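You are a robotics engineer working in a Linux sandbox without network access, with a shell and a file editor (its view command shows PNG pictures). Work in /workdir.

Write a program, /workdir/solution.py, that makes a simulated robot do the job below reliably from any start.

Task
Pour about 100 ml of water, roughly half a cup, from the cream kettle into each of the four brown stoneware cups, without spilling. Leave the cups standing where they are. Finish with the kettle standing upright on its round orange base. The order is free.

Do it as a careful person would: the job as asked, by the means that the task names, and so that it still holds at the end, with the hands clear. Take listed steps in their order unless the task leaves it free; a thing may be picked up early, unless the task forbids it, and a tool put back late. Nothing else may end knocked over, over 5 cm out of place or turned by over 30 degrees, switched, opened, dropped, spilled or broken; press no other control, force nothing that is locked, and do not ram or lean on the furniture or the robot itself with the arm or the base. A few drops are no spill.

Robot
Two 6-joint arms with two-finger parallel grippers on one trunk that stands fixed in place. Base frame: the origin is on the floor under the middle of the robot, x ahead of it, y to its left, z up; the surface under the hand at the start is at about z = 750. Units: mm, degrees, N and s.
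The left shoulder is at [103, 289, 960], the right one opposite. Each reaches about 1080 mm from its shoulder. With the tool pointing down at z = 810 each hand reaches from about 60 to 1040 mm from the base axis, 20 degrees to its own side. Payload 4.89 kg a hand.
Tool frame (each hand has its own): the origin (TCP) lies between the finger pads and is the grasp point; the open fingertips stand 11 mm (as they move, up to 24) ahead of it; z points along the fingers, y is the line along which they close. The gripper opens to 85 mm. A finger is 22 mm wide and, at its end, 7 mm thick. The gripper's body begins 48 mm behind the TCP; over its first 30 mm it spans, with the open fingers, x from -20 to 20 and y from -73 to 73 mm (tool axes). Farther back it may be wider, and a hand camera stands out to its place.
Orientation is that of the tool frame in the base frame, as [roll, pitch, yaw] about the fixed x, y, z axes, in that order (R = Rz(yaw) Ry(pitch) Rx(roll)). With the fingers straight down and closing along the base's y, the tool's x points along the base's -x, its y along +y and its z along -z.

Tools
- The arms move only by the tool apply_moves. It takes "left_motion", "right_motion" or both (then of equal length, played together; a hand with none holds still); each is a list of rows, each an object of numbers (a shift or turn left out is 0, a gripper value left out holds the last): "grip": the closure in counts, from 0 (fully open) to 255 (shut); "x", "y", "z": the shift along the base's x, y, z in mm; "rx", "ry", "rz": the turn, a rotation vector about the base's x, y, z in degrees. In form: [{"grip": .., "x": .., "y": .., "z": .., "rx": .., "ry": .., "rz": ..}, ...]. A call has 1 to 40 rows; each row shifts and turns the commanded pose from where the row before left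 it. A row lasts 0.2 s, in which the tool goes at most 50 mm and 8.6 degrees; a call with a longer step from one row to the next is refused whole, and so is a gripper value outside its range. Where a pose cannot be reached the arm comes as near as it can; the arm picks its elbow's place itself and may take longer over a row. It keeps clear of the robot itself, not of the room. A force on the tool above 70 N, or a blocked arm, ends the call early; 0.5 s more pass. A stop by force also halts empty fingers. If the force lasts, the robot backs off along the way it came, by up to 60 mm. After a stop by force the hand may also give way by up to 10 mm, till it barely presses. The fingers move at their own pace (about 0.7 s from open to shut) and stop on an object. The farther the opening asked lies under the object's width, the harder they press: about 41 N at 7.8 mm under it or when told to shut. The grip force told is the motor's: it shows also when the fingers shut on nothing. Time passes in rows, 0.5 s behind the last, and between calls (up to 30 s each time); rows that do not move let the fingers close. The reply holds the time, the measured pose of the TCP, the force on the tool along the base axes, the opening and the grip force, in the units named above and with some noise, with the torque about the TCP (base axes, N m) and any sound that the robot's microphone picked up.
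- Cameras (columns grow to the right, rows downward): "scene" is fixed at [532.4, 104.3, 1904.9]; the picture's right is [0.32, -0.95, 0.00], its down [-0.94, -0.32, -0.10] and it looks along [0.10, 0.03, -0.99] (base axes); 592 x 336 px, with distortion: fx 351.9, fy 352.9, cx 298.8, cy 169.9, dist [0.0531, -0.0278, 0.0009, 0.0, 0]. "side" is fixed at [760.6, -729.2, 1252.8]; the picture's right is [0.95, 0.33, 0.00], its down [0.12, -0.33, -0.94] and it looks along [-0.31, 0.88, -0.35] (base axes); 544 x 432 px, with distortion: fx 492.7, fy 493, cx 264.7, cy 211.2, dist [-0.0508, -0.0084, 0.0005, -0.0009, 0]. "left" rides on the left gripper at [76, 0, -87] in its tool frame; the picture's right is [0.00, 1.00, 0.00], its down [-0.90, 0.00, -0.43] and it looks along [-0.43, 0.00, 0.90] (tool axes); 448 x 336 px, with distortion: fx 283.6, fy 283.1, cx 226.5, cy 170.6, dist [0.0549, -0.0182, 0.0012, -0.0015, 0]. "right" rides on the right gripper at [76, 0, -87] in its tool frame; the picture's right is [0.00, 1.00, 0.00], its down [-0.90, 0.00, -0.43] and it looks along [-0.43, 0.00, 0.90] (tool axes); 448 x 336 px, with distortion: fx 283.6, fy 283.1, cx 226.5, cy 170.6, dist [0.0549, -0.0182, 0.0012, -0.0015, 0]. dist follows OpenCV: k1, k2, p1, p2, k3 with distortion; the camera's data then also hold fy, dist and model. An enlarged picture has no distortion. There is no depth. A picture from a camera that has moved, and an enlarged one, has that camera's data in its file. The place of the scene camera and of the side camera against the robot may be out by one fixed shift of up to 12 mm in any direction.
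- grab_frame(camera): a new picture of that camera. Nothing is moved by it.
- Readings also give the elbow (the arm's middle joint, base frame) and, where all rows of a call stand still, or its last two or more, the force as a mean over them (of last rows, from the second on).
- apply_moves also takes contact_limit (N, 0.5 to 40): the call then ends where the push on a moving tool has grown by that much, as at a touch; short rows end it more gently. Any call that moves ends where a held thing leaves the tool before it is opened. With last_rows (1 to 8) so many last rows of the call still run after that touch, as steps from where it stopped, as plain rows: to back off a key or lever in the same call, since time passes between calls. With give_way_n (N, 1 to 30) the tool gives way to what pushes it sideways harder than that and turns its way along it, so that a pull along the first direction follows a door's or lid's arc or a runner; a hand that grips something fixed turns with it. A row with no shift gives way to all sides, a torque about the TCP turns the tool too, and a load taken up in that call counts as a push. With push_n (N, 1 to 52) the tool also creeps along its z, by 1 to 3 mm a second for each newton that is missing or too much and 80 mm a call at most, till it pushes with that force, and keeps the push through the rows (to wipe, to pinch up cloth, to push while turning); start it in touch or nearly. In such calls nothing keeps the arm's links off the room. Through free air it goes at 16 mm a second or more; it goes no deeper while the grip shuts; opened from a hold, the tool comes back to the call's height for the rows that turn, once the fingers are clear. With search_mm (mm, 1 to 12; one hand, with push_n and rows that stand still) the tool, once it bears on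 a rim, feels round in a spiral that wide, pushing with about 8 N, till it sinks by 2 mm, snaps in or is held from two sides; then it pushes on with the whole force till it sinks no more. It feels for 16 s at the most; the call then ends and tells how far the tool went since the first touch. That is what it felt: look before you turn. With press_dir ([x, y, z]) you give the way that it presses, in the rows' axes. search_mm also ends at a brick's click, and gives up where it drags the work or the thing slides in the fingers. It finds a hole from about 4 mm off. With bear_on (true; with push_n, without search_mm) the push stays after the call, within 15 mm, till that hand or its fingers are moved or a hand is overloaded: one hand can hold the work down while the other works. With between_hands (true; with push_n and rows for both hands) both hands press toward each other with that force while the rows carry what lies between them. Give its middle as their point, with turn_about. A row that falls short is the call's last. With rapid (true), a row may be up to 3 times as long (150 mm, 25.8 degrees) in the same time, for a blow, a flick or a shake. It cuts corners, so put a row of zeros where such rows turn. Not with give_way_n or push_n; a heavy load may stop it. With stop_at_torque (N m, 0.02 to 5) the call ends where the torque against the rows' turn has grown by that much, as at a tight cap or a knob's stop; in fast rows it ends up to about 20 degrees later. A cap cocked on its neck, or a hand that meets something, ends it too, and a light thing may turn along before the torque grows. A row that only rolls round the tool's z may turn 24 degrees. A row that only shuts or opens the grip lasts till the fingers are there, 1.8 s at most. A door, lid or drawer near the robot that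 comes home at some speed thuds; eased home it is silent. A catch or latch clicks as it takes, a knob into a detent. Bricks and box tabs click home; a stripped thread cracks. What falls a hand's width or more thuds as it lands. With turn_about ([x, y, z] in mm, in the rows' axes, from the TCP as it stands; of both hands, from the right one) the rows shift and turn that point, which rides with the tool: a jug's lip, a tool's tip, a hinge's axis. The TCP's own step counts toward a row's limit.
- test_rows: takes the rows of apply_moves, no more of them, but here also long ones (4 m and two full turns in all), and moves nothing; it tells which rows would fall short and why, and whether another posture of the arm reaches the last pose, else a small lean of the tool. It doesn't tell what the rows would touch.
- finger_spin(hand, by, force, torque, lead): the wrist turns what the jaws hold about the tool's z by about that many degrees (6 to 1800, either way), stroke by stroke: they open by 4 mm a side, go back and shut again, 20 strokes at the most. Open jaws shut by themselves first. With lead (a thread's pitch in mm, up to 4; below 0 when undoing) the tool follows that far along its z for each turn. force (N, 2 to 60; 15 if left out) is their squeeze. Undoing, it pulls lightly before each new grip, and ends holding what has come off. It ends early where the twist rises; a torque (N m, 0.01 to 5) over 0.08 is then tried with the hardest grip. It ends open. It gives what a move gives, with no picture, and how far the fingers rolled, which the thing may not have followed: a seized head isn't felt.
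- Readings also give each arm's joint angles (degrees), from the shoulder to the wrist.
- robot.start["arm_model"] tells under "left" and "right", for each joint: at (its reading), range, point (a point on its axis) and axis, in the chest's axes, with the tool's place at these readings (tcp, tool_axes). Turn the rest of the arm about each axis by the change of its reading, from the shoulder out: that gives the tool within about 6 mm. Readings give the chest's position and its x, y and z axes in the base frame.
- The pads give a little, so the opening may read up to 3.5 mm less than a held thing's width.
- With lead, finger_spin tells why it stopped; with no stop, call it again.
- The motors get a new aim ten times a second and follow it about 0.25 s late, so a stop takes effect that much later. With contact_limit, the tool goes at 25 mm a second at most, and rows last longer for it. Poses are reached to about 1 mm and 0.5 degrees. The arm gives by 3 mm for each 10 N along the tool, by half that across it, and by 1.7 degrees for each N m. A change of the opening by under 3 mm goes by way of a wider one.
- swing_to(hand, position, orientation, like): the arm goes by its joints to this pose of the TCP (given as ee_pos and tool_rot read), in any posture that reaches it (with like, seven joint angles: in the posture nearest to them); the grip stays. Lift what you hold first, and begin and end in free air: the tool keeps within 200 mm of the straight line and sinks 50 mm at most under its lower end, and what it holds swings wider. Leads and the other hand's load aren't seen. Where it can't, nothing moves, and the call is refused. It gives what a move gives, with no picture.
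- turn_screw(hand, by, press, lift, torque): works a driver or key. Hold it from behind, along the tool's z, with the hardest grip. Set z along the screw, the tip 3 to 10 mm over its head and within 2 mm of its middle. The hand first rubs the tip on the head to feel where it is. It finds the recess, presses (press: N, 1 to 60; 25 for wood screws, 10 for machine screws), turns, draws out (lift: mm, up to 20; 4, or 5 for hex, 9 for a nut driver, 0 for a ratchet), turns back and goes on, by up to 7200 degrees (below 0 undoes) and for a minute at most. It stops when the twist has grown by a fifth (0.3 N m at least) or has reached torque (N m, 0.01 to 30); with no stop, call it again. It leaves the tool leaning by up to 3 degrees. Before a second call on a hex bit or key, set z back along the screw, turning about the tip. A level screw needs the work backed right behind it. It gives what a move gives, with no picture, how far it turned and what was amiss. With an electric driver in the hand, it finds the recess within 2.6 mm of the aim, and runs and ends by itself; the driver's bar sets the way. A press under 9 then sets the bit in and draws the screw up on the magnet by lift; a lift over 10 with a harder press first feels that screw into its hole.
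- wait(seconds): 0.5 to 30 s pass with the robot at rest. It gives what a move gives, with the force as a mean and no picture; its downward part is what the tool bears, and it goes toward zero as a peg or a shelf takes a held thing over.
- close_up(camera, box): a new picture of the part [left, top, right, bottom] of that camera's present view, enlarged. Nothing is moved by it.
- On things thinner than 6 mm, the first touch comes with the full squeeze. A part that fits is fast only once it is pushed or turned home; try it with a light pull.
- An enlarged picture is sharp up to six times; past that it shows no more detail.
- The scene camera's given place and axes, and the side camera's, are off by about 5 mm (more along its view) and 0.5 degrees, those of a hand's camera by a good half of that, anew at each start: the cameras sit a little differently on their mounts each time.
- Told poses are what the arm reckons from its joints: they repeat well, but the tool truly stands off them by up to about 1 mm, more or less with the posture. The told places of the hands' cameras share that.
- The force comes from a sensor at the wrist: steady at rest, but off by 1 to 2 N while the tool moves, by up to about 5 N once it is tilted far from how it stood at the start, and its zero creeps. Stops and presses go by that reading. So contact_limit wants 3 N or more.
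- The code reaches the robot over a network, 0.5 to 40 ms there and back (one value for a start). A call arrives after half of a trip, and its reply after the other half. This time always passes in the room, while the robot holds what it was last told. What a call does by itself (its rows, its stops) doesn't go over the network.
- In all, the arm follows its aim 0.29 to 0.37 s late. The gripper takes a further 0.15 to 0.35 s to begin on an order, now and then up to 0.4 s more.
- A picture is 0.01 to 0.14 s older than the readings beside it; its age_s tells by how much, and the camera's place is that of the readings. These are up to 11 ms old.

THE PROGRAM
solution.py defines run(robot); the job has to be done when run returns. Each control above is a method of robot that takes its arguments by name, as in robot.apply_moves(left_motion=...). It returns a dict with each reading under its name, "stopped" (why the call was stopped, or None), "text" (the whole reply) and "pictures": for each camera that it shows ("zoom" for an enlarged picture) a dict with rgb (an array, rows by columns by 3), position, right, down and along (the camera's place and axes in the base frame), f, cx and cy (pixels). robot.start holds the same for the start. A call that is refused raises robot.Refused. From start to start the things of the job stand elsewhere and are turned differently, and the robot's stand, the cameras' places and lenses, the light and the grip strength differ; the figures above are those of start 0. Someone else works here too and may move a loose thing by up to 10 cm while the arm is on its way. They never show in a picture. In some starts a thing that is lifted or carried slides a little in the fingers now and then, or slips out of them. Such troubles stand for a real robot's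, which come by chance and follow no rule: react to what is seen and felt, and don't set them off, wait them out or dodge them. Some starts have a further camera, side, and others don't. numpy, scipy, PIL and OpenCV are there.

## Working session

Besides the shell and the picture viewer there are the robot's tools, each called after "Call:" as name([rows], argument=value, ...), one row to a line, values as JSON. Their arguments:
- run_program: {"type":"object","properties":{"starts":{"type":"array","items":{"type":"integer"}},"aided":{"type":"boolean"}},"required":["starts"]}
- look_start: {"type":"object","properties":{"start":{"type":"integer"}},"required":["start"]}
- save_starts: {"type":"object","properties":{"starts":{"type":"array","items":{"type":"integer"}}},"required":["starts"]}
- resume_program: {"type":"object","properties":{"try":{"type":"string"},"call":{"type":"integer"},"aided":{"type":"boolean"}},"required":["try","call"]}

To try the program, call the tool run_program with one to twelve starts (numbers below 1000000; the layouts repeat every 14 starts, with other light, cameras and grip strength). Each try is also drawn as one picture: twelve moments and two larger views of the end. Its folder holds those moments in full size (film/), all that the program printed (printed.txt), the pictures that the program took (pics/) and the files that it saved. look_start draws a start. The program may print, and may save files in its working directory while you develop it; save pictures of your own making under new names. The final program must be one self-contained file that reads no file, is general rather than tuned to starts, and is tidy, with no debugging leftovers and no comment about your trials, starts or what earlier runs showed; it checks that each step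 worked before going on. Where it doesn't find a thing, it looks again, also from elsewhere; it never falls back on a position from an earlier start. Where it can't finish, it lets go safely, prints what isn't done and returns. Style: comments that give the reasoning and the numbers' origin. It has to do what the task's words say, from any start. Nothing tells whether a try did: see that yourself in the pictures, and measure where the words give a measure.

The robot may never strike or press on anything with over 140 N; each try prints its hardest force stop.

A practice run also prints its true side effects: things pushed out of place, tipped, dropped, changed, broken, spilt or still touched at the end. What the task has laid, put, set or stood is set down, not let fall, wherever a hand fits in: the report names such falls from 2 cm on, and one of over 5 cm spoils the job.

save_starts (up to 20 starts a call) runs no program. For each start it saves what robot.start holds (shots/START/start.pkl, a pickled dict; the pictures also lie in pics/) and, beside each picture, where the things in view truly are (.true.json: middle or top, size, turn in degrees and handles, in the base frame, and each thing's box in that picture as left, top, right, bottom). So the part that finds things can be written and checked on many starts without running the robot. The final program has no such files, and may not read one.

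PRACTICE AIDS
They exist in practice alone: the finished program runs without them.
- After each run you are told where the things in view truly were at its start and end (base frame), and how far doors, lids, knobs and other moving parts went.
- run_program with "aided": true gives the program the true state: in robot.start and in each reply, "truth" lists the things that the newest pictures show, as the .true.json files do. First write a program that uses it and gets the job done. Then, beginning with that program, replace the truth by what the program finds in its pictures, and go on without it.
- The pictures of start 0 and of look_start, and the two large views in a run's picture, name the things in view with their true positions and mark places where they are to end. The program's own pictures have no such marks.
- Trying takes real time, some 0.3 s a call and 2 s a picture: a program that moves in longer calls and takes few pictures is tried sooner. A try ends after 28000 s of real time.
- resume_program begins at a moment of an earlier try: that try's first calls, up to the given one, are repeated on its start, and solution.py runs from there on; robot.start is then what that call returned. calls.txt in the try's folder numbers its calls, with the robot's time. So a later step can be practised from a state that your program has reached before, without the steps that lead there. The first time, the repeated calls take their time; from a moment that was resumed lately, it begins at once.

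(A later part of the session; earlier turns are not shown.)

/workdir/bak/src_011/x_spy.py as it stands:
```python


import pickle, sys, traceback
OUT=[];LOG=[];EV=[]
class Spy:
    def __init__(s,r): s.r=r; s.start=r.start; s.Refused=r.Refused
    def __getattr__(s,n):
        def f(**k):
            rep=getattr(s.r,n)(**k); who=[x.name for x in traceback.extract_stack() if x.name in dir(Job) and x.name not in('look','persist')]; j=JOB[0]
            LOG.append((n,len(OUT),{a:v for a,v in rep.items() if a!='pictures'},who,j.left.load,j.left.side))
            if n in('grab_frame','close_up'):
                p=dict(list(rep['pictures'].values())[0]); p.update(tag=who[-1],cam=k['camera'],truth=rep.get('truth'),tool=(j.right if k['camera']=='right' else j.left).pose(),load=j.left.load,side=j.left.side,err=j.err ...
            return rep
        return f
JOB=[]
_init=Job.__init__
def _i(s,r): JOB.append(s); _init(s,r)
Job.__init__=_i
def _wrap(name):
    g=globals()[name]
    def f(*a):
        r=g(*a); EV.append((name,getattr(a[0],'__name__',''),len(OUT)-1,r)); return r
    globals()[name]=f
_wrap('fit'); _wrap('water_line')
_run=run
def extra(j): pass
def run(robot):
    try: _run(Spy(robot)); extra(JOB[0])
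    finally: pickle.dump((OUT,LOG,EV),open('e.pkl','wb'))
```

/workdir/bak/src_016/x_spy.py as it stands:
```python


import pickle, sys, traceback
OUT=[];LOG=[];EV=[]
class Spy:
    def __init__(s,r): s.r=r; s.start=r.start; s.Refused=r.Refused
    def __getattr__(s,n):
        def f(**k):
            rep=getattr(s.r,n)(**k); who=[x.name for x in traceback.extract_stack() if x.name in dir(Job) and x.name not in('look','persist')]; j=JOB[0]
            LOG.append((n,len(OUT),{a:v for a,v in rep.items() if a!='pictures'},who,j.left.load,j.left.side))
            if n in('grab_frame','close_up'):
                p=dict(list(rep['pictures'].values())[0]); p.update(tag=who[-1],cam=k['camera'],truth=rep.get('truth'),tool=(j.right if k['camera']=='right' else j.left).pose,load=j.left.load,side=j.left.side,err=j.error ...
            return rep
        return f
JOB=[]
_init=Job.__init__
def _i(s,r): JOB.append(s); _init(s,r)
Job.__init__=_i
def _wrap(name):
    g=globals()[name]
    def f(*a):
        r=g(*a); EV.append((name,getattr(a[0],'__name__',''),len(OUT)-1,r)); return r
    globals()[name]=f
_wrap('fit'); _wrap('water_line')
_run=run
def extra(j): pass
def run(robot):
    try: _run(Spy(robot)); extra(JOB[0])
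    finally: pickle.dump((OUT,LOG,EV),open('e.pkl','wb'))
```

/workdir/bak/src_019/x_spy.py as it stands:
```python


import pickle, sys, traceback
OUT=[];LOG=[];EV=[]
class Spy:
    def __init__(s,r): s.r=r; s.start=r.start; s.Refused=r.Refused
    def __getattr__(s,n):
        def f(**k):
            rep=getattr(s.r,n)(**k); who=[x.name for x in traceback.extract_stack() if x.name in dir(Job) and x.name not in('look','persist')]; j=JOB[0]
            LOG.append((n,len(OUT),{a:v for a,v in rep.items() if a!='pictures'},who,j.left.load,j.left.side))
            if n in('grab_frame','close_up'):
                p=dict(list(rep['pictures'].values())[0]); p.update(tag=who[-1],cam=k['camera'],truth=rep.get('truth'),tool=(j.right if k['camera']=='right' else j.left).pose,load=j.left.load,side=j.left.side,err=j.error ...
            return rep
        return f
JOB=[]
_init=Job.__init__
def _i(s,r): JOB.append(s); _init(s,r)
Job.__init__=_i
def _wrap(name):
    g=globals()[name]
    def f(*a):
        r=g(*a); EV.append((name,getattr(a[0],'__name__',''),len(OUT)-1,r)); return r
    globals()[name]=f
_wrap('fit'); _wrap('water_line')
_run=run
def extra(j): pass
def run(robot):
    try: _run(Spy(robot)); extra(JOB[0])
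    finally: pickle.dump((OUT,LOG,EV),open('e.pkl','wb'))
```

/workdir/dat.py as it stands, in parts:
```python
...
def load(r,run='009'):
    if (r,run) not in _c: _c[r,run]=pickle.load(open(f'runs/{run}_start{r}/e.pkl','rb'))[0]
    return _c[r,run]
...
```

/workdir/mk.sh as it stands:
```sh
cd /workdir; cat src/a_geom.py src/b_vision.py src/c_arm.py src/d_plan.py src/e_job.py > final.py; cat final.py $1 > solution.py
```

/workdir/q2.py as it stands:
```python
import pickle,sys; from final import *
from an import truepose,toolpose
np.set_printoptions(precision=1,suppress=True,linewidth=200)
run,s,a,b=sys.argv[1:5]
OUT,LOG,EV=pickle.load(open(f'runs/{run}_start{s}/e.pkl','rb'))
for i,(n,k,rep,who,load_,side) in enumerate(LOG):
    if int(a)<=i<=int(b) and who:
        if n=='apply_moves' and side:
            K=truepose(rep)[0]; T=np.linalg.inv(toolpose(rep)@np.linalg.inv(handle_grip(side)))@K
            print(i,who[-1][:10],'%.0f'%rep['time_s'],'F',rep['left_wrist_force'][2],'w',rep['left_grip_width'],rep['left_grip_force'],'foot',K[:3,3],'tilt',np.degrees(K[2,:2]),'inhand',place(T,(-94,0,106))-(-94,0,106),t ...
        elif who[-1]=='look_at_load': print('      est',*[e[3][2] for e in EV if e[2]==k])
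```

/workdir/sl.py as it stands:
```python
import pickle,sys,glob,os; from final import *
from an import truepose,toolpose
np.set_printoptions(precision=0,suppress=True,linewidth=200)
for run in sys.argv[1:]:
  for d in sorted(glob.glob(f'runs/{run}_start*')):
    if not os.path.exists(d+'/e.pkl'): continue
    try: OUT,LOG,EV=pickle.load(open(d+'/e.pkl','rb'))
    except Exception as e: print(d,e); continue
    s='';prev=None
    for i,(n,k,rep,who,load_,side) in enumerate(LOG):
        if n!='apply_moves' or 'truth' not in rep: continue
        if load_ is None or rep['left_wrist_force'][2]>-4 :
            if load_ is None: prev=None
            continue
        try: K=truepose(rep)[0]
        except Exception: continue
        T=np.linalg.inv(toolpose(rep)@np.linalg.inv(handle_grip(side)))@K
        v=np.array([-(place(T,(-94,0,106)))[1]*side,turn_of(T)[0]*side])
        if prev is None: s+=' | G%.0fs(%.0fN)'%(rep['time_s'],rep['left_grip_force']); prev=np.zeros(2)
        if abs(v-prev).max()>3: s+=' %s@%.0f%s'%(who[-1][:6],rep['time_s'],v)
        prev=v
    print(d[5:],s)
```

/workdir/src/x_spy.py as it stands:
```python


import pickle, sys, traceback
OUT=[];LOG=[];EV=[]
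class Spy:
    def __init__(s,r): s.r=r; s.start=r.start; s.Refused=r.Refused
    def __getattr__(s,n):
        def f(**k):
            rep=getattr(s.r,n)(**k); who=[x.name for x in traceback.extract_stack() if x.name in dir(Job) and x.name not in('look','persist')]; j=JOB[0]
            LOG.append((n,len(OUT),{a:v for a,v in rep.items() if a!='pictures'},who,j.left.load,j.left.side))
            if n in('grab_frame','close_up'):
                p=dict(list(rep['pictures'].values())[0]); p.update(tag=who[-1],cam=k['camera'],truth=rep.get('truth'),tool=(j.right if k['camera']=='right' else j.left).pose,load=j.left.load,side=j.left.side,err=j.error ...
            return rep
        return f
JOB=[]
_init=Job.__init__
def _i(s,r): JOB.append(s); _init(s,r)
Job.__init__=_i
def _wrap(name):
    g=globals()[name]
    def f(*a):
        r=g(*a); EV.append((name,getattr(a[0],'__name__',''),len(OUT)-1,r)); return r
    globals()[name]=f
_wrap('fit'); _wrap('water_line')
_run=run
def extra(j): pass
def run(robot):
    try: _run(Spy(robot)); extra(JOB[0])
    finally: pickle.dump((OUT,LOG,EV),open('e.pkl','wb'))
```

```bash
cd /workdir && sh mk.sh src/x_spy.py
```

```text
(no output)
```

Call:
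run_program(starts=[39,42,48,49,207,215], aided=true)

```text
start 39: the program ran to its end; ended at 271 s after 125 calls; force stops 0; side effects: none; picture: runs/023_start39/film.png
truly, at the start (base frame, mm): electric kettle middle [550.0, -219.0, 824.0], turned -2.0 degrees; stoneware cup middle [753.0, 251.0, 785.0], turned 58.0 degrees; stoneware cup middle [801.0, -84.0, 785.0], turned -179.0 degrees; stoneware cup middle [459.0, 257.0, 785.0], turned -68.0 degrees; stoneware cup middle [581.0, 109.0, 785.0], turned 128.0 degrees; kettle base top [812.0, 505.0, 766.0], turned -90.0 degrees; kettle lid middle [533.0, -218.0, 896.0], turned to 0.0 degrees (shut 0.0, open 80.0); kettle lid button middle [605.0, -221.0, 898.0], slid to -0.0 (shut 0.0, open 3.0); mobile phone middle [563.0, 429.0, 755.0], turned -84.0 degrees; earbud case lid middle [682.0, 496.0, 770.0], turned to -0.0 degrees (shut 0.0, open 100.0); kettle switch middle [611.0, -221.0, 765.0], turned to -0.0 degrees (shut 0.0, open 14.0); earbud case middle [682.0, 496.0, 757.0], turned -66.0 degrees; lipstick middle [724.0, 503.0, 755.0], turned -74.0 degrees
truly, at the end (base frame, mm): electric kettle middle [798.0, 510.0, 840.0], turned 165.0 degrees; stoneware cup middle [753.0, 251.0, 785.0], turned 58.0 degrees; stoneware cup middle [801.0, -84.0, 785.0], turned -179.0 degrees; stoneware cup middle [459.0, 257.0, 785.0], turned -68.0 degrees; stoneware cup middle [581.0, 109.0, 785.0], turned 128.0 degrees; kettle base top [812.0, 505.0, 766.0], turned -90.0 degrees; desk light switch rocker middle [80.0, 585.0, 1143.0], turned to 7.0 degrees (shut -7.0, open 7.0); mobile phone middle [563.0, 429.0, 755.0], turned -84.0 degrees; tea bag middle [497.0, -660.0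, 760.0]; teaspoon middle [532.0, -578.0, 757.0], turned -2.0 degrees; tea bag middle [560.0, -658.0, 760.0]; bamboo dish middle [560.0, -658.0, 757.0], turned -89.0 degrees
truly, parts that move: kettle lid turns from 0 (shut) to 80 (open) degrees: 0 at the start, 0 to 0 on the way, 0 at the end; kettle lid button slides from 0 (shut) to 3 (open) mm: -0 at the start, -0 to -0 on the way, -0 at the end; earbud case lid turns from 0 (shut) to 100 (open) degrees: -0 at the start, -0 to -0 on the way, -0 at the end; kettle switch turns from 0 (shut) to 14 (open) degrees: -0 at the start, -0 to -0 on the way, 0 at the end; desk light switch rocker turns from -7 (shut) to 7 (open) degrees: 7 at the start, 7 to 7 on the way, 7 at the end
Done: cup 1 holds about 107 ml.
Done: cup 2 holds about 102 ml.
Done: cup 3 holds about 96 ml.
Done: cup 4 holds about 101 ml.
Done: the kettle is on its base.

start 42: the program ran to its end; ended at 297 s after 156 calls; force stops 0; side effects: none; picture: runs/023_start42/film.png
truly, at the start (base frame, mm): electric kettle middle [566.0, -188.0, 824.0], turned 10.0 degrees; stoneware cup middle [715.0, 204.0, 785.0], turned -91.0 degrees; stoneware cup middle [816.0, 315.0, 785.0], turned -66.0 degrees; stoneware cup middle [590.0, 323.0, 785.0], turned -14.0 degrees; stoneware cup middle [601.0, 118.0, 785.0], turned 138.0 degrees; kettle base top [812.0, 505.0, 766.0], turned -90.0 degrees; kettle lid middle [550.0, -191.0, 896.0], turned to 0.0 degrees (shut 0.0, open 80.0); kettle lid button middle [621.0, -178.0, 898.0], slid to -0.0 (shut 0.0, open 3.0); mobile phone middle [563.0, 429.0, 755.0], turned -84.0 degrees; earbud case lid middle [682.0, 496.0, 770.0], turned to -0.0 degrees (shut 0.0, open 100.0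); kettle switch middle [627.0, -177.0, 765.0], turned to -0.0 degrees (shut 0.0, open 14.0); earbud case middle [682.0, 496.0, 757.0], turned -66.0 degrees
truly, at the end (base frame, mm): electric kettle middle [797.0, 508.0, 840.0], turned 167.0 degrees; stoneware cup middle [715.0, 204.0, 785.0], turned -91.0 degrees; stoneware cup middle [816.0, 315.0, 785.0], turned -66.0 degrees; stoneware cup middle [590.0, 323.0, 785.0], turned -14.0 degrees; stoneware cup middle [601.0, 118.0, 785.0], turned 138.0 degrees; kettle base top [812.0, 505.0, 766.0], turned -90.0 degrees; desk light switch rocker middle [80.0, 584.0, 1143.0], turned to 7.0 degrees (shut -7.0, open 7.0); mobile phone middle [563.0, 429.0, 755.0], turned -84.0 degrees; tea bag middle [497.0, -660.0, 760.0]; teaspoon middle [532.0, -578.0, 757.0], turned -2.0 degrees; tea bag middle [560.0, -658.0, 760.0]; bamboo dish middle [560.0, -658.0, 757.0], turned -89.0 degrees
truly, parts that move: kettle lid turns from 0 (shut) to 80 (open) degrees: 0 at the start, 0 to 0 on the way, 0 at the end; kettle lid button slides from 0 (shut) to 3 (open) mm: -0 at the start, -0 to -0 on the way, -0 at the end; earbud case lid turns from 0 (shut) to 100 (open) degrees: -0 at the start, -0 to -0 on the way, -0 at the end; kettle switch turns from 0 (shut) to 14 (open) degrees: -0 at the start, -0 to -0 on the way, 0 at the end; desk light switch rocker turns from -7 (shut) to 7 (open) degrees: 7 at the start, 7 to 7 on the way, 7 at the end; top desk drawer slides from 0 (shut) to 360 (open) mm: 0 at the start, 0 to 0 on the way, 0 at the end
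Done: cup 1 holds about 96 ml.
Done: cup 2 holds about 104 ml.
Done: cup 3 holds about 99 ml.
Done: cup 4 holds about 101 ml.
Done: the kettle is on its base.

start 48: the program ran to its end; ended at 351 s after 167 calls; force stops 0; side effects: none; picture: runs/023_start48/film.png
truly, at the start (base frame, mm): electric kettle middle [657.0, -24.0, 824.0], turned 13.0 degrees; stoneware cup middle [973.0, 362.0, 785.0], turned -152.0 degrees; stoneware cup middle [850.0, 162.0, 785.0], turned -10.0 degrees; stoneware cup middle [631.0, 218.0, 785.0], turned 97.0 degrees; stoneware cup middle [520.0, 144.0, 785.0], turned -19.0 degrees; kettle base top [862.0, 505.0, 766.0], turned -90.0 degrees; kettle lid middle [641.0, -28.0, 896.0], turned to 0.0 degrees (shut 0.0, open 80.0); kettle lid button middle [712.0, -12.0, 898.0], slid to -0.0 (shut 0.0, open 3.0); kettle switch middle [718.0, -11.0, 765.0], turned to -0.0 degrees (shut 0.0, open 14.0); desk light switch rocker middle [130.0, 584.0, 1143.0], turned to 7.0 degrees (shut -7.0, open 7.0); mobile phone middle [613.0, 429.0, 755.0], turned -84.0 degrees
truly, at the end (base frame, mm): electric kettle middle [846.0, 505.0, 840.0], turned 169.0 degrees; stoneware cup middle [973.0, 362.0, 785.0], turned -152.0 degrees; stoneware cup middle [850.0, 162.0, 785.0], turned -10.0 degrees; stoneware cup middle [631.0, 218.0, 785.0], turned 97.0 degrees; stoneware cup middle [520.0, 144.0, 785.0], turned -19.0 degrees; kettle base top [863.0, 503.0, 766.0], turned -90.0 degrees; desk light switch rocker middle [130.0, 584.0, 1143.0], turned to 7.0 degrees (shut -7.0, open 7.0); mobile phone middle [613.0, 429.0, 755.0], turned -84.0 degrees; tea bag middle [547.0, -660.0, 760.0]; teaspoon middle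 [582.0, -578.0, 757.0], turned -2.0 degrees
truly, parts that move: kettle lid turns from 0 (shut) to 80 (open) degrees: 0 at the start, 0 to 0 on the way, 0 at the end; kettle lid button slides from 0 (shut) to 3 (open) mm: -0 at the start, -0 to -0 on the way, -0 at the end; kettle switch turns from 0 (shut) to 14 (open) degrees: -0 at the start, -0 to -0 on the way, 0 at the end; desk light switch rocker turns from -7 (shut) to 7 (open) degrees: 7 at the start, 7 to 7 on the way, 7 at the end; earbud case lid turns from 0 (shut) to 100 (open) degrees: -0 at the start, -0 to -0 on the way, -0 at the end
Trouble: stopped in row 15 (left hand): the force on the tool changed by as much as was asked; the commanded pose now lies on the row's line, as far along as the tool got
Done: cup 1 holds about 92 ml.
Done: cup 2 holds about 102 ml.
Done: cup 3 holds about 96 ml.
Done: cup 4 holds about 102 ml.
Done: the kettle is on its base.

start 49: the program ran to its end; ended at 252 s after 135 calls; force stops 0; side effects: none; picture: runs/023_start49/film.png
truly, at the start (base frame, mm): electric kettle middle [557.0, -71.0, 824.0], turned 170.0 degrees; stoneware cup middle [759.0, 304.0, 785.0], turned -15.0 degrees; stoneware cup middle [625.0, 266.0, 785.0], turned 19.0 degrees; stoneware cup middle [653.0, 109.0, 785.0], turned -40.0 degrees; stoneware cup middle [453.0, 160.0, 785.0], turned 144.0 degrees; kettle base top [812.0, 505.0, 766.0], turned -90.0 degrees; kettle lid middle [573.0, -74.0, 896.0], turned to 0.0 degrees (shut 0.0, open 80.0); kettle lid button middle [502.0, -62.0, 898.0], slid to -0.0 (shut 0.0, open 3.0); kettle switch middle [496.0, -61.0, 765.0], turned to -0.0 degrees (shut 0.0, open 14.0); mobile phone middle [563.0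, 429.0, 755.0], turned -84.0 degrees; earbud case lid middle [682.0, 496.0, 770.0], turned to -0.0 degrees (shut 0.0, open 100.0); earbud case middle [682.0, 496.0, 757.0], turned -66.0 degrees
truly, at the end (base frame, mm): electric kettle middle [799.0, 509.0, 840.0], turned 164.0 degrees; stoneware cup middle [759.0, 304.0, 785.0], turned -15.0 degrees; stoneware cup middle [625.0, 266.0, 785.0], turned 19.0 degrees; stoneware cup middle [653.0, 109.0, 785.0], turned -40.0 degrees; stoneware cup middle [453.0, 160.0, 785.0], turned 144.0 degrees; kettle base top [812.0, 505.0, 766.0], turned -90.0 degrees; mobile phone middle [563.0, 429.0, 755.0], turned -84.0 degrees; tea bag middle [497.0, -660.0, 760.0]; teaspoon middle [532.0, -578.0, 757.0], turned -2.0 degrees; tea bag middle [560.0, -658.0, 760.0]; bamboo dish middle [560.0, -658.0, 757.0], turned -89.0 degrees
truly, parts that move: kettle lid turns from 0 (shut) to 80 (open) degrees: 0 at the start, 0 to 0 on the way, 0 at the end; kettle lid button slides from 0 (shut) to 3 (open) mm: -0 at the start, -0 to -0 on the way, -0 at the end; kettle switch turns from 0 (shut) to 14 (open) degrees: -0 at the start, -0 to -0 on the way, 0 at the end; earbud case lid turns from 0 (shut) to 100 (open) degrees: -0 at the start, -0 to -0 on the way, -0 at the end
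Done: cup 1 holds about 92 ml.
Done: cup 2 holds about 101 ml.
Done: cup 3 holds about 101 ml.
Done: cup 4 holds about 105 ml.
Done: the kettle is on its base.

start 207: the program ran to its end; ended at 285 s after 133 calls; force stops 0; side effects: none; picture: runs/023_start207/film.png
truly, at the start (base frame, mm): electric kettle middle [550.0, -219.0, 824.0], turned -2.0 degrees; stoneware cup middle [753.0, 251.0, 785.0], turned 58.0 degrees; stoneware cup middle [801.0, -84.0, 785.0], turned -179.0 degrees; stoneware cup middle [459.0, 257.0, 785.0], turned -68.0 degrees; stoneware cup middle [581.0, 109.0, 785.0], turned 128.0 degrees; kettle base top [812.0, 505.0, 766.0], turned -90.0 degrees; kettle lid middle [533.0, -218.0, 896.0], turned to 0.0 degrees (shut 0.0, open 80.0); kettle lid button middle [605.0, -221.0, 898.0], slid to -0.0 (shut 0.0, open 3.0); mobile phone middle [563.0, 429.0, 755.0], turned -84.0 degrees; earbud case lid middle [682.0, 496.0, 770.0], turned to -0.0 degrees (shut 0.0, open 100.0); earbud case middle [682.0, 496.0, 757.0], turned -66.0 degrees; lipstick middle [724.0, 503.0, 755.0], turned -74.0 degrees; kettle switch middle [611.0, -221.0, 765.0], turned to -0.0 degrees (shut 0.0, open 14.0)
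truly, at the end (base frame, mm): electric kettle middle [799.0, 513.0, 840.0], turned 156.0 degrees; stoneware cup middle [753.0, 251.0, 785.0], turned 58.0 degrees; stoneware cup middle [801.0, -84.0, 785.0], turned -179.0 degrees; stoneware cup middle [459.0, 257.0, 785.0], turned -68.0 degrees; stoneware cup middle [581.0, 109.0, 785.0], turned 128.0 degrees; kettle base top [812.0, 505.0, 766.0], turned -90.0 degrees; desk light switch rocker middle [80.0, 585.0, 1143.0], turned to 7.0 degrees (shut -7.0, open 7.0); mobile phone middle [563.0, 429.0, 755.0], turned -84.0 degrees; tea bag middle [497.0, -660.0, 760.0]; teaspoon middle [532.0, -578.0, 757.0], turned -2.0 degrees; tea bag middle [560.0, -658.0, 760.0]; bamboo dish middle [560.0, -658.0, 757.0], turned -89.0 degrees
truly, parts that move: kettle lid turns from 0 (shut) to 80 (open) degrees: 0 at the start, 0 to 0 on the way, 0 at the end; kettle lid button slides from 0 (shut) to 3 (open) mm: -0 at the start, -0 to -0 on the way, -0 at the end; earbud case lid turns from 0 (shut) to 100 (open) degrees: -0 at the start, -0 to -0 on the way, -0 at the end; kettle switch turns from 0 (shut) to 14 (open) degrees: -0 at the start, -0 to -0 on the way, 0 at the end; desk light switch rocker turns from -7 (shut) to 7 (open) degrees: 7 at the start, 7 to 7 on the way, 7 at the end
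Done: cup 1 holds about 99 ml.
Done: cup 2 holds about 102 ml.
Done: cup 3 holds about 101 ml.
Done: cup 4 holds about 99 ml.
Done: the kettle is on its base.

start 215: the program ran to its end; ended at 227 s after 110 calls; force stops 0; side effects: none; picture: runs/023_start215/film.png
truly, at the start (base frame, mm): electric kettle middle [731.0, -87.0, 824.0], turned 44.0 degrees; stoneware cup middle [791.0, 155.0, 785.0], turned 127.0 degrees; stoneware cup middle [966.0, 98.0, 785.0], turned -177.0 degrees; stoneware cup middle [527.0, 110.0, 785.0], turned -14.0 degrees; stoneware cup middle [671.0, 84.0, 785.0], turned -111.0 degrees; kettle base top [834.0, 367.0, 766.0], turned -173.0 degrees; mobile phone middle [613.0, 429.0, 755.0], turned -84.0 degrees; kettle lid middle [719.0, -98.0, 896.0], turned to 0.0 degrees (shut 0.0, open 80.0); earbud case lid middle [732.0, 496.0, 770.0], turned to -0.0 degrees (shut 0.0, open 100.0); earbud case middle [732.0, 496.0, 757.0], turned -66.0 degrees; kettle base middle [834.0, 367.0, 764.0], turned -173.0 degrees; lipstick middle [774.0, 503.0, 755.0], turned -74.0 degrees; kettle lid button middle [772.0, -48.0, 898.0], slid to -0.0 (shut 0.0, open 3.0); kettle cord middle [839.0, 523.0, 761.0]
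truly, at the end (base frame, mm): electric kettle middle [826.0, 379.0, 840.0], turned 120.0 degrees; stoneware cup middle [791.0, 155.0, 785.0], turned 127.0 degrees; stoneware cup middle [966.0, 98.0, 785.0], turned -177.0 degrees; stoneware cup middle [527.0, 110.0, 785.0], turned -14.0 degrees; stoneware cup middle [671.0, 84.0, 785.0], turned -111.0 degrees; kettle base top [834.0, 367.0, 766.0], turned -173.0 degrees; desk light switch rocker middle [130.0, 585.0, 1143.0], turned to 7.0 degrees (shut -7.0, open 7.0); mobile phone middle [613.0, 429.0, 755.0], turned -84.0 degrees; tea bag middle [547.0, -660.0, 760.0]; teaspoon middle [582.0, -578.0, 757.0], turned -2.0 degrees
truly, parts that move: kettle lid turns from 0 (shut) to 80 (open) degrees: 0 at the start, 0 to 0 on the way, 0 at the end; earbud case lid turns from 0 (shut) to 100 (open) degrees: -0 at the start, -0 to -0 on the way, -0 at the end; kettle lid button slides from 0 (shut) to 3 (open) mm: -0 at the start, -0 to -0 on the way, -0 at the end; desk light switch rocker turns from -7 (shut) to 7 (open) degrees: 7 at the start, 7 to 7 on the way, 7 at the end; kettle switch turns from 0 (shut) to 14 (open) degrees: -0 at the start, -0 to -0 on the way, 0 at the end
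Done: cup 1 holds about 99 ml.
Done: cup 2 holds about 102 ml.
Done: cup 3 holds about 95 ml.
Done: cup 4 holds about 98 ml.
Done: the kettle is on its base.
```

```bash
cd /workdir; python oor.py 023; python sl.py 023 | cut -c1-330; cat > stp.py <<'EOF'
import pickle,glob,sys
for f in sorted(sum([glob.glob(f'runs/{r}_start*/e.pkl') for r in sys.argv[1:]],[])):
    OUT,LOG,EV=pickle.load(open(f,'rb'))
    s=[(i,l[3][-1],round(l[2]['left_ee_pos'][2]),l[2]['left_grip_width'],l[2]['left_grip_force']) for i,l in enumerate(LOG) if l[2].get('stopped') and l[3][-1]!='touch_down']
    if s: print(f[5:-6],*s)
EOF
python stp.py 023; python st.py 023 019 | cut -c1-210
```

```text
023_start207  | G33s(41N) look_p@96[4. 5.] pour@135[ 8. 10.] | G180s(41N) look_p@258[7. 9.] set_do@261[11. 13.]
023_start215  | G33s(38N) look_p@199[9. 9.]
023_start39  | G32s(38N) look_p@70[1. 5.] pour@74[ 8. 11.] | G131s(38N) lift@131[-4.  1.]
023_start42  | G47s(43N) lift@54[1. 4.] set_do@129[15. 18.] | G162s(42N) look_p@201[-1.  4.] set_do@272[ 8. 13.]
023_start48  | G33s(35N) look_p@74[ 7. 10.] set_do@105[ 8. 14.] | G140s(35N) look_p@181[7. 8.] set_do@185[10. 12.] | G219s(35N) pour@236[4. 5.]
023_start49  | G48s(42N) lift@48[-4.  1.] pour@92[-1.  7.] look_p@148[ 0. 11.] pour@154[ 0. 14.] tip@170[ 1. 18.]
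023_start48 (105, 'pour', 1014, 14.7, 35.2)
019_start39 t 1859  touch  max slide/lean [0]
019_start41 t 221 | 64 102 | 104 | 102 | 103  touch B3  max slide/lean [-1.    1.75  1.51]
019_start42 t 327 | 59 103 | 99 | 99 | 95  touch 2 1 -1  max slide/lean [12.5 13.   2.2]
019_start43 t 226 | 73 96 | 99 | 96 | 99  touch B0  max slide/lean [3.   7.   8.34]
019_start44 t 269 | | 77 77 97 | | 102 | 96 | 99  touch B10 B4  max slide/lean [2.25 2.5  1.7 ]
019_start45 t 252 | | 69 68 99 | 97 | 98 | 101  touch B1  max slide/lean [2.75 2.5  2.02]
019_start46 t 358 | 74 75 91 | 97 | | 98 | 106  touch 3 2 2 B6  max slide/lean [16.5  17.5  15.39]
019_start47 t 221 | 72 98 | 99 | 98 | 100  touch B4  max slide/lean [-0.5  14.25  4.05]
019_start48 t 428 | 75 98 | 94 | 106 | | | 71 103  touch -1 -0 -2 B-2  max slide/lean [14.   14.25  4.8 ]
019_start49 t 447 | 64 98 | 104 | 101 | | 99  touch 3 1 3 1 1  max slide/lean [ 9.25 15.    2.63]
019_start50 t 248 | 73 73 96 | 95 | | 93 | 100  touch B4  max slide/lean [ 1.25 13.25 10.56]
019_start51 t 295 | 72 91 | 106 | 88 97 | 100  touch 3 B7 B8 B-2  max slide/lean [9.25 9.25 2.44]
023_start207 t 284 | 73 99 | 102 | | 101 | 99  touch -0 B3  max slide/lean [11.5  11.75  2.2 ]
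023_start215 t 227 | 71 99 | 102 | 95 | 98  touch B-3  max slide/lean [10.5  10.    2.51]
023_start39 t 271 | 71 107 | 102 | 96 | 101  touch 3 B2  max slide/lean [ 9.5  10.25  1.52]
023_start42 t 297 | 68 96 | | 104 | 99 | 101  touch 3 B2  max slide/lean [13.25 15.5   2.52]
023_start48 t 351 | 73 92 | 102 | | 96 | 102  touch 2 -1 B5  max slide/lean [12.25 11.75  3.22]
023_start49 t 252 | 69 92 | 101 | 101 | 105  touch B11 B6  max slide/lean [ 2.5  13.5   1.38]
('corner_score', 'look_at_desk', True) 54 [(0.54, '49', 7), (0.54, '49', 60), (0.54, '49', 82), (0.55, '42', 7)]
('base_score', 'look_at_desk', True) 61 [(0.9, '39', 349), (0.91, '39', 4), (0.91, '39', 4), (0.91, '39', 13)]
('lid_score', 'look_at_desk', True) 160 [(0.05, '39', 307), (0.06, '39', 85), (0.06, '39', 163), (0.06, '39', 427)]
('heading_score', 'look_at_desk', True) 160 [(-0.11, '39', 253), (-0.07, '39', 553), (-0.06, '39', 37), (-0.06, '39', 169)]
('cup_score', 'look_at_desk', True) 680 [(0.63, '44', 6), (0.64, '39', 103), (0.64, '39', 391), (0.64, '45', 3)]
('fingers_score', 'calibrate', False) 36 [(0.67, '207', 7), (0.68, '39', 6), (0.68, '39', 6), (0.68, '44', 8)]
('lid_score', 'look_down_on_kettle', False) 66 [(0.45, '48', 76), (0.55, '41', 9), (0.61, '215', 10), (0.61, '48', 63)]
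('heading_score', 'look_down_on_kettle', False) 51 [(0.27, '44', 9), (0.33, '41', 9), (0.37, '43', 43), (0.42, '48', 11)]
('handle_score', 'take', False) 36 [(0.66, '42', 30), (0.68, '39', 8), (0.68, '46', 15), (0.69, '39', 8)]
('lid_score', 'tour', False) 140 [(0.11, '39', 470), (0.11, '39', 548), (0.11, '39', 716), (0.12, '39', 14)]
('heading_score', 'tour', False) 140 [(-0.07, '39', 80), (-0.05, '39', 626), (-0.01, '39', 530), (-0.01, '39', 662)]
('cup_score', 'tour', False) 584 [(0.31, '39', 230), (0.32, '39', 86), (0.32, '39', 110), (0.32, '39', 494)]
('handle_score', 'look_at_load', False) 342 [(0.67, '46', 13), (0.69, '207', 14), (0.69, '49', 51), (0.69, '49', 61)]
('rim_score', 'look_past_kettle', False) 170 [(0.83, '51', 15), (0.86, '51', 19), (0.87, '51', 11), (0.87, '51', 21)]
('water', 'look_past_kettle', False) [(0.23, '215', 29), (0.24, '48', 44), (0.25, '207', 21)] [(0.74, '41', 16), (0.75, '42', 17), (0.82, '45', 15), (0.83, '42', 36)]
('cup_score', 'pour', True) 88 [(0.27, '50', 32), (0.29, '44', 19), (0.37, '44', 13), (0.38, '45', 16)]
('base_score', 'look_past_kettle', False) 20 [(0.72, '39', 42), (0.73, '215', 41), (0.75, '44', 46), (0.75, '46', 59)]
('wall_score', 'look_at_desk', True) 16 [(0.11, '42', 7), (0.11, '42', 16), (0.11, '42', 25), (0.29, '49', 7)]
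('wall_score', 'tour', False) 6 [(0.11, '42', 8), (0.11, '42', 17), (0.12, '49', 17), (0.16, '49', 8)]
```

```bash
cd /workdir; python q2.py 023 48 99 109 | cut -c1-200; python q2.py 023 49 88 112 | cut -c1-200 | grep -v hold
```

```text
99 lift 219 F -11.2 w 14.7 35.4 foot [456.1 -29.6 754.8] tilt [-2.8 -1.1] inhand [ 0.2  0.4 -0.6] [-1.1  1.1 -1. ] 
100 lift 226 F -10.9 w 14.7 35.1 foot [452.2 -34.7 890.7] tilt [ 0.6 -0.7] inhand [ 0.7  0.7 -0.5] [-1.1  1.2 -1.3] 
      est [0.2 4.8 2.  0.8]
102 look_past_ 229 F -10.2 w 14.7 34.8 foot [486.3  81.6 884.8] tilt [-1.3 -1.6] inhand [ 0.6  0.7 -0.4] [-1.2  1.3 -1.5] 
104 pour 232 F -10.9 w 14.7 34.9 foot [569.2 355.  926.9] tilt [-35.1  -0.6] inhand [ 0.7  0.6 -0.5] [-1.1  1.2 -1.4] 
105 pour 236 F -10.8 w 14.7 35.2 foot [565.9 358.  868.8] tilt [-37.   -2.8] inhand [ 0.6  3.8 -4.4] [-5.   0.7 -0.6] STOP
106 pour 238 F -10.2 w 14.7 34.2 foot [566.3 357.3 923.7] tilt [-35.5  -2.9] inhand [ 0.6  3.6 -4.6] [-5.   0.8 -0.3] 
108 recover 242 F -10.2 w 14.7 34.6 foot [585.9 296.9 882.4] tilt [-1.7 -2.8] inhand [ 0.5  3.7 -4.3] [-4.9  1.3 -0.3] 
88 pour 154 F -13.8 w 14.5 42.3 foot [577.8 406.5 924.6] tilt [-35.1  -4.7] inhand [ 0.7  0.5 -5. ] [-14.3   0.8  -0.1] 
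89 pour 160 F -13.7 w 14.5 43.3 foot [577.6 411.8 822. ] tilt [-38.3  -3.9] inhand [ 0.8  0.2 -4.8] [-14.3   0.8  -0.1] 
      est [-0.2 -1.8  9.8 -0.1]
92 tip 161 F -13.9 w 14.5 42.9 foot [581.6 414.1 821.6] tilt [-38.6  -2.9] inhand [ 0.8  0.9 -5.1] [-14.4   0.8  -0.3] 
93 tip 170 F -13.0 w 14.5 42.5 foot [573.9 420.6 841. ] tilt [-50.1  -2.9] inhand [ 0.9  0.9 -6.4] [-18.1   0.7   0. ] 
94 tip 172 F -12.8 w 14.5 42.7 foot [573.9 420.6 841. ] tilt [-50.1  -2.9] inhand [ 0.9  0.9 -6.4] [-18.1   0.7   0. ] 
95 tip 174 F -12.8 w 14.5 43.0 foot [574.4 413.2 822.2] tilt [-38.6  -5.8] inhand [ 1.1  1.  -6.5] [-18.1   0.6  -0.3] 
96 pour 177 F -13.0 w 14.5 42.9 foot [571.9 406.8 924.1] tilt [-35.3  -7.5] inhand [ 1.2  1.1 -6.4] [-18.1   0.7  -0.4] 
      est [ 1.   0.5 12.5  0.4]
98 look_past_ 181 F -11.3 w 14.5 42.5 foot [426.1 185.5 885.1] tilt [ -0.9 -17.8] inhand [ 0.9  1.  -6.5] [-18.    0.8  -0.2] 
      est [ 1.8 -3.2 11.2  0.9]
101 look_past_ 184 F -12.0 w 14.5 43.2 foot [373.  -38.8 883.8] tilt [ -0.5 -17.8] inhand [ 0.6  1.1 -6.9] [-18.    0.9  -0.3] 
103 pour 188 F -12.1 w 14.5 42.6 foot [341.3 263.8 929.9] tilt [-39.5  -4.4] inhand [ 0.8  0.8 -6.7] [-18.3   0.6  -0.1] 
104 pour 193 F -11.6 w 14.5 42.2 foot [338.2 269.1 825.6] tilt [-42.9  -3.6] inhand [ 0.7  1.  -6.5] [-18.2   0.7  -0.5] 
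      est [ 0.  -2.2 13.5 -1.1]
107 tip 195 F -11.9 w 14.5 42.5 foot [342.  267.1 827.2] tilt [-42.3  -2.4] inhand [ 0.6  1.1 -6.7] [-18.2   0.6  -0.3] 
108 tip 204 F -11.0 w 14.5 42.7 foot [339.4 271.7 860.1] tilt [-53.2  -0.6] inhand [ 0.5  0.8 -6.8] [-18.2   0.4  -0.1] 
109 tip 205 F -11.0 w 14.5 42.7 foot [339.5 271.6 860.1] tilt [-53.2  -0.6] inhand [ 0.6  0.8 -6.6] [-18.3   0.4  -0.1] 
110 tip 208 F -10.7 w 14.5 42.4 foot [341.2 268.7 827.1] tilt [-42.6  -2.4] inhand [ 0.7  0.8 -6.9] [-18.3   0.6  -0.2] 
111 pour 211 F -11.6 w 14.5 42.7 foot [341.5 265.2 929.6] tilt [-39.8  -4. ] inhand [ 0.7  1.  -6.5] [-18.2   0.5   0.1] 
      est [-0.2 -2.  12.  -0.6]
```

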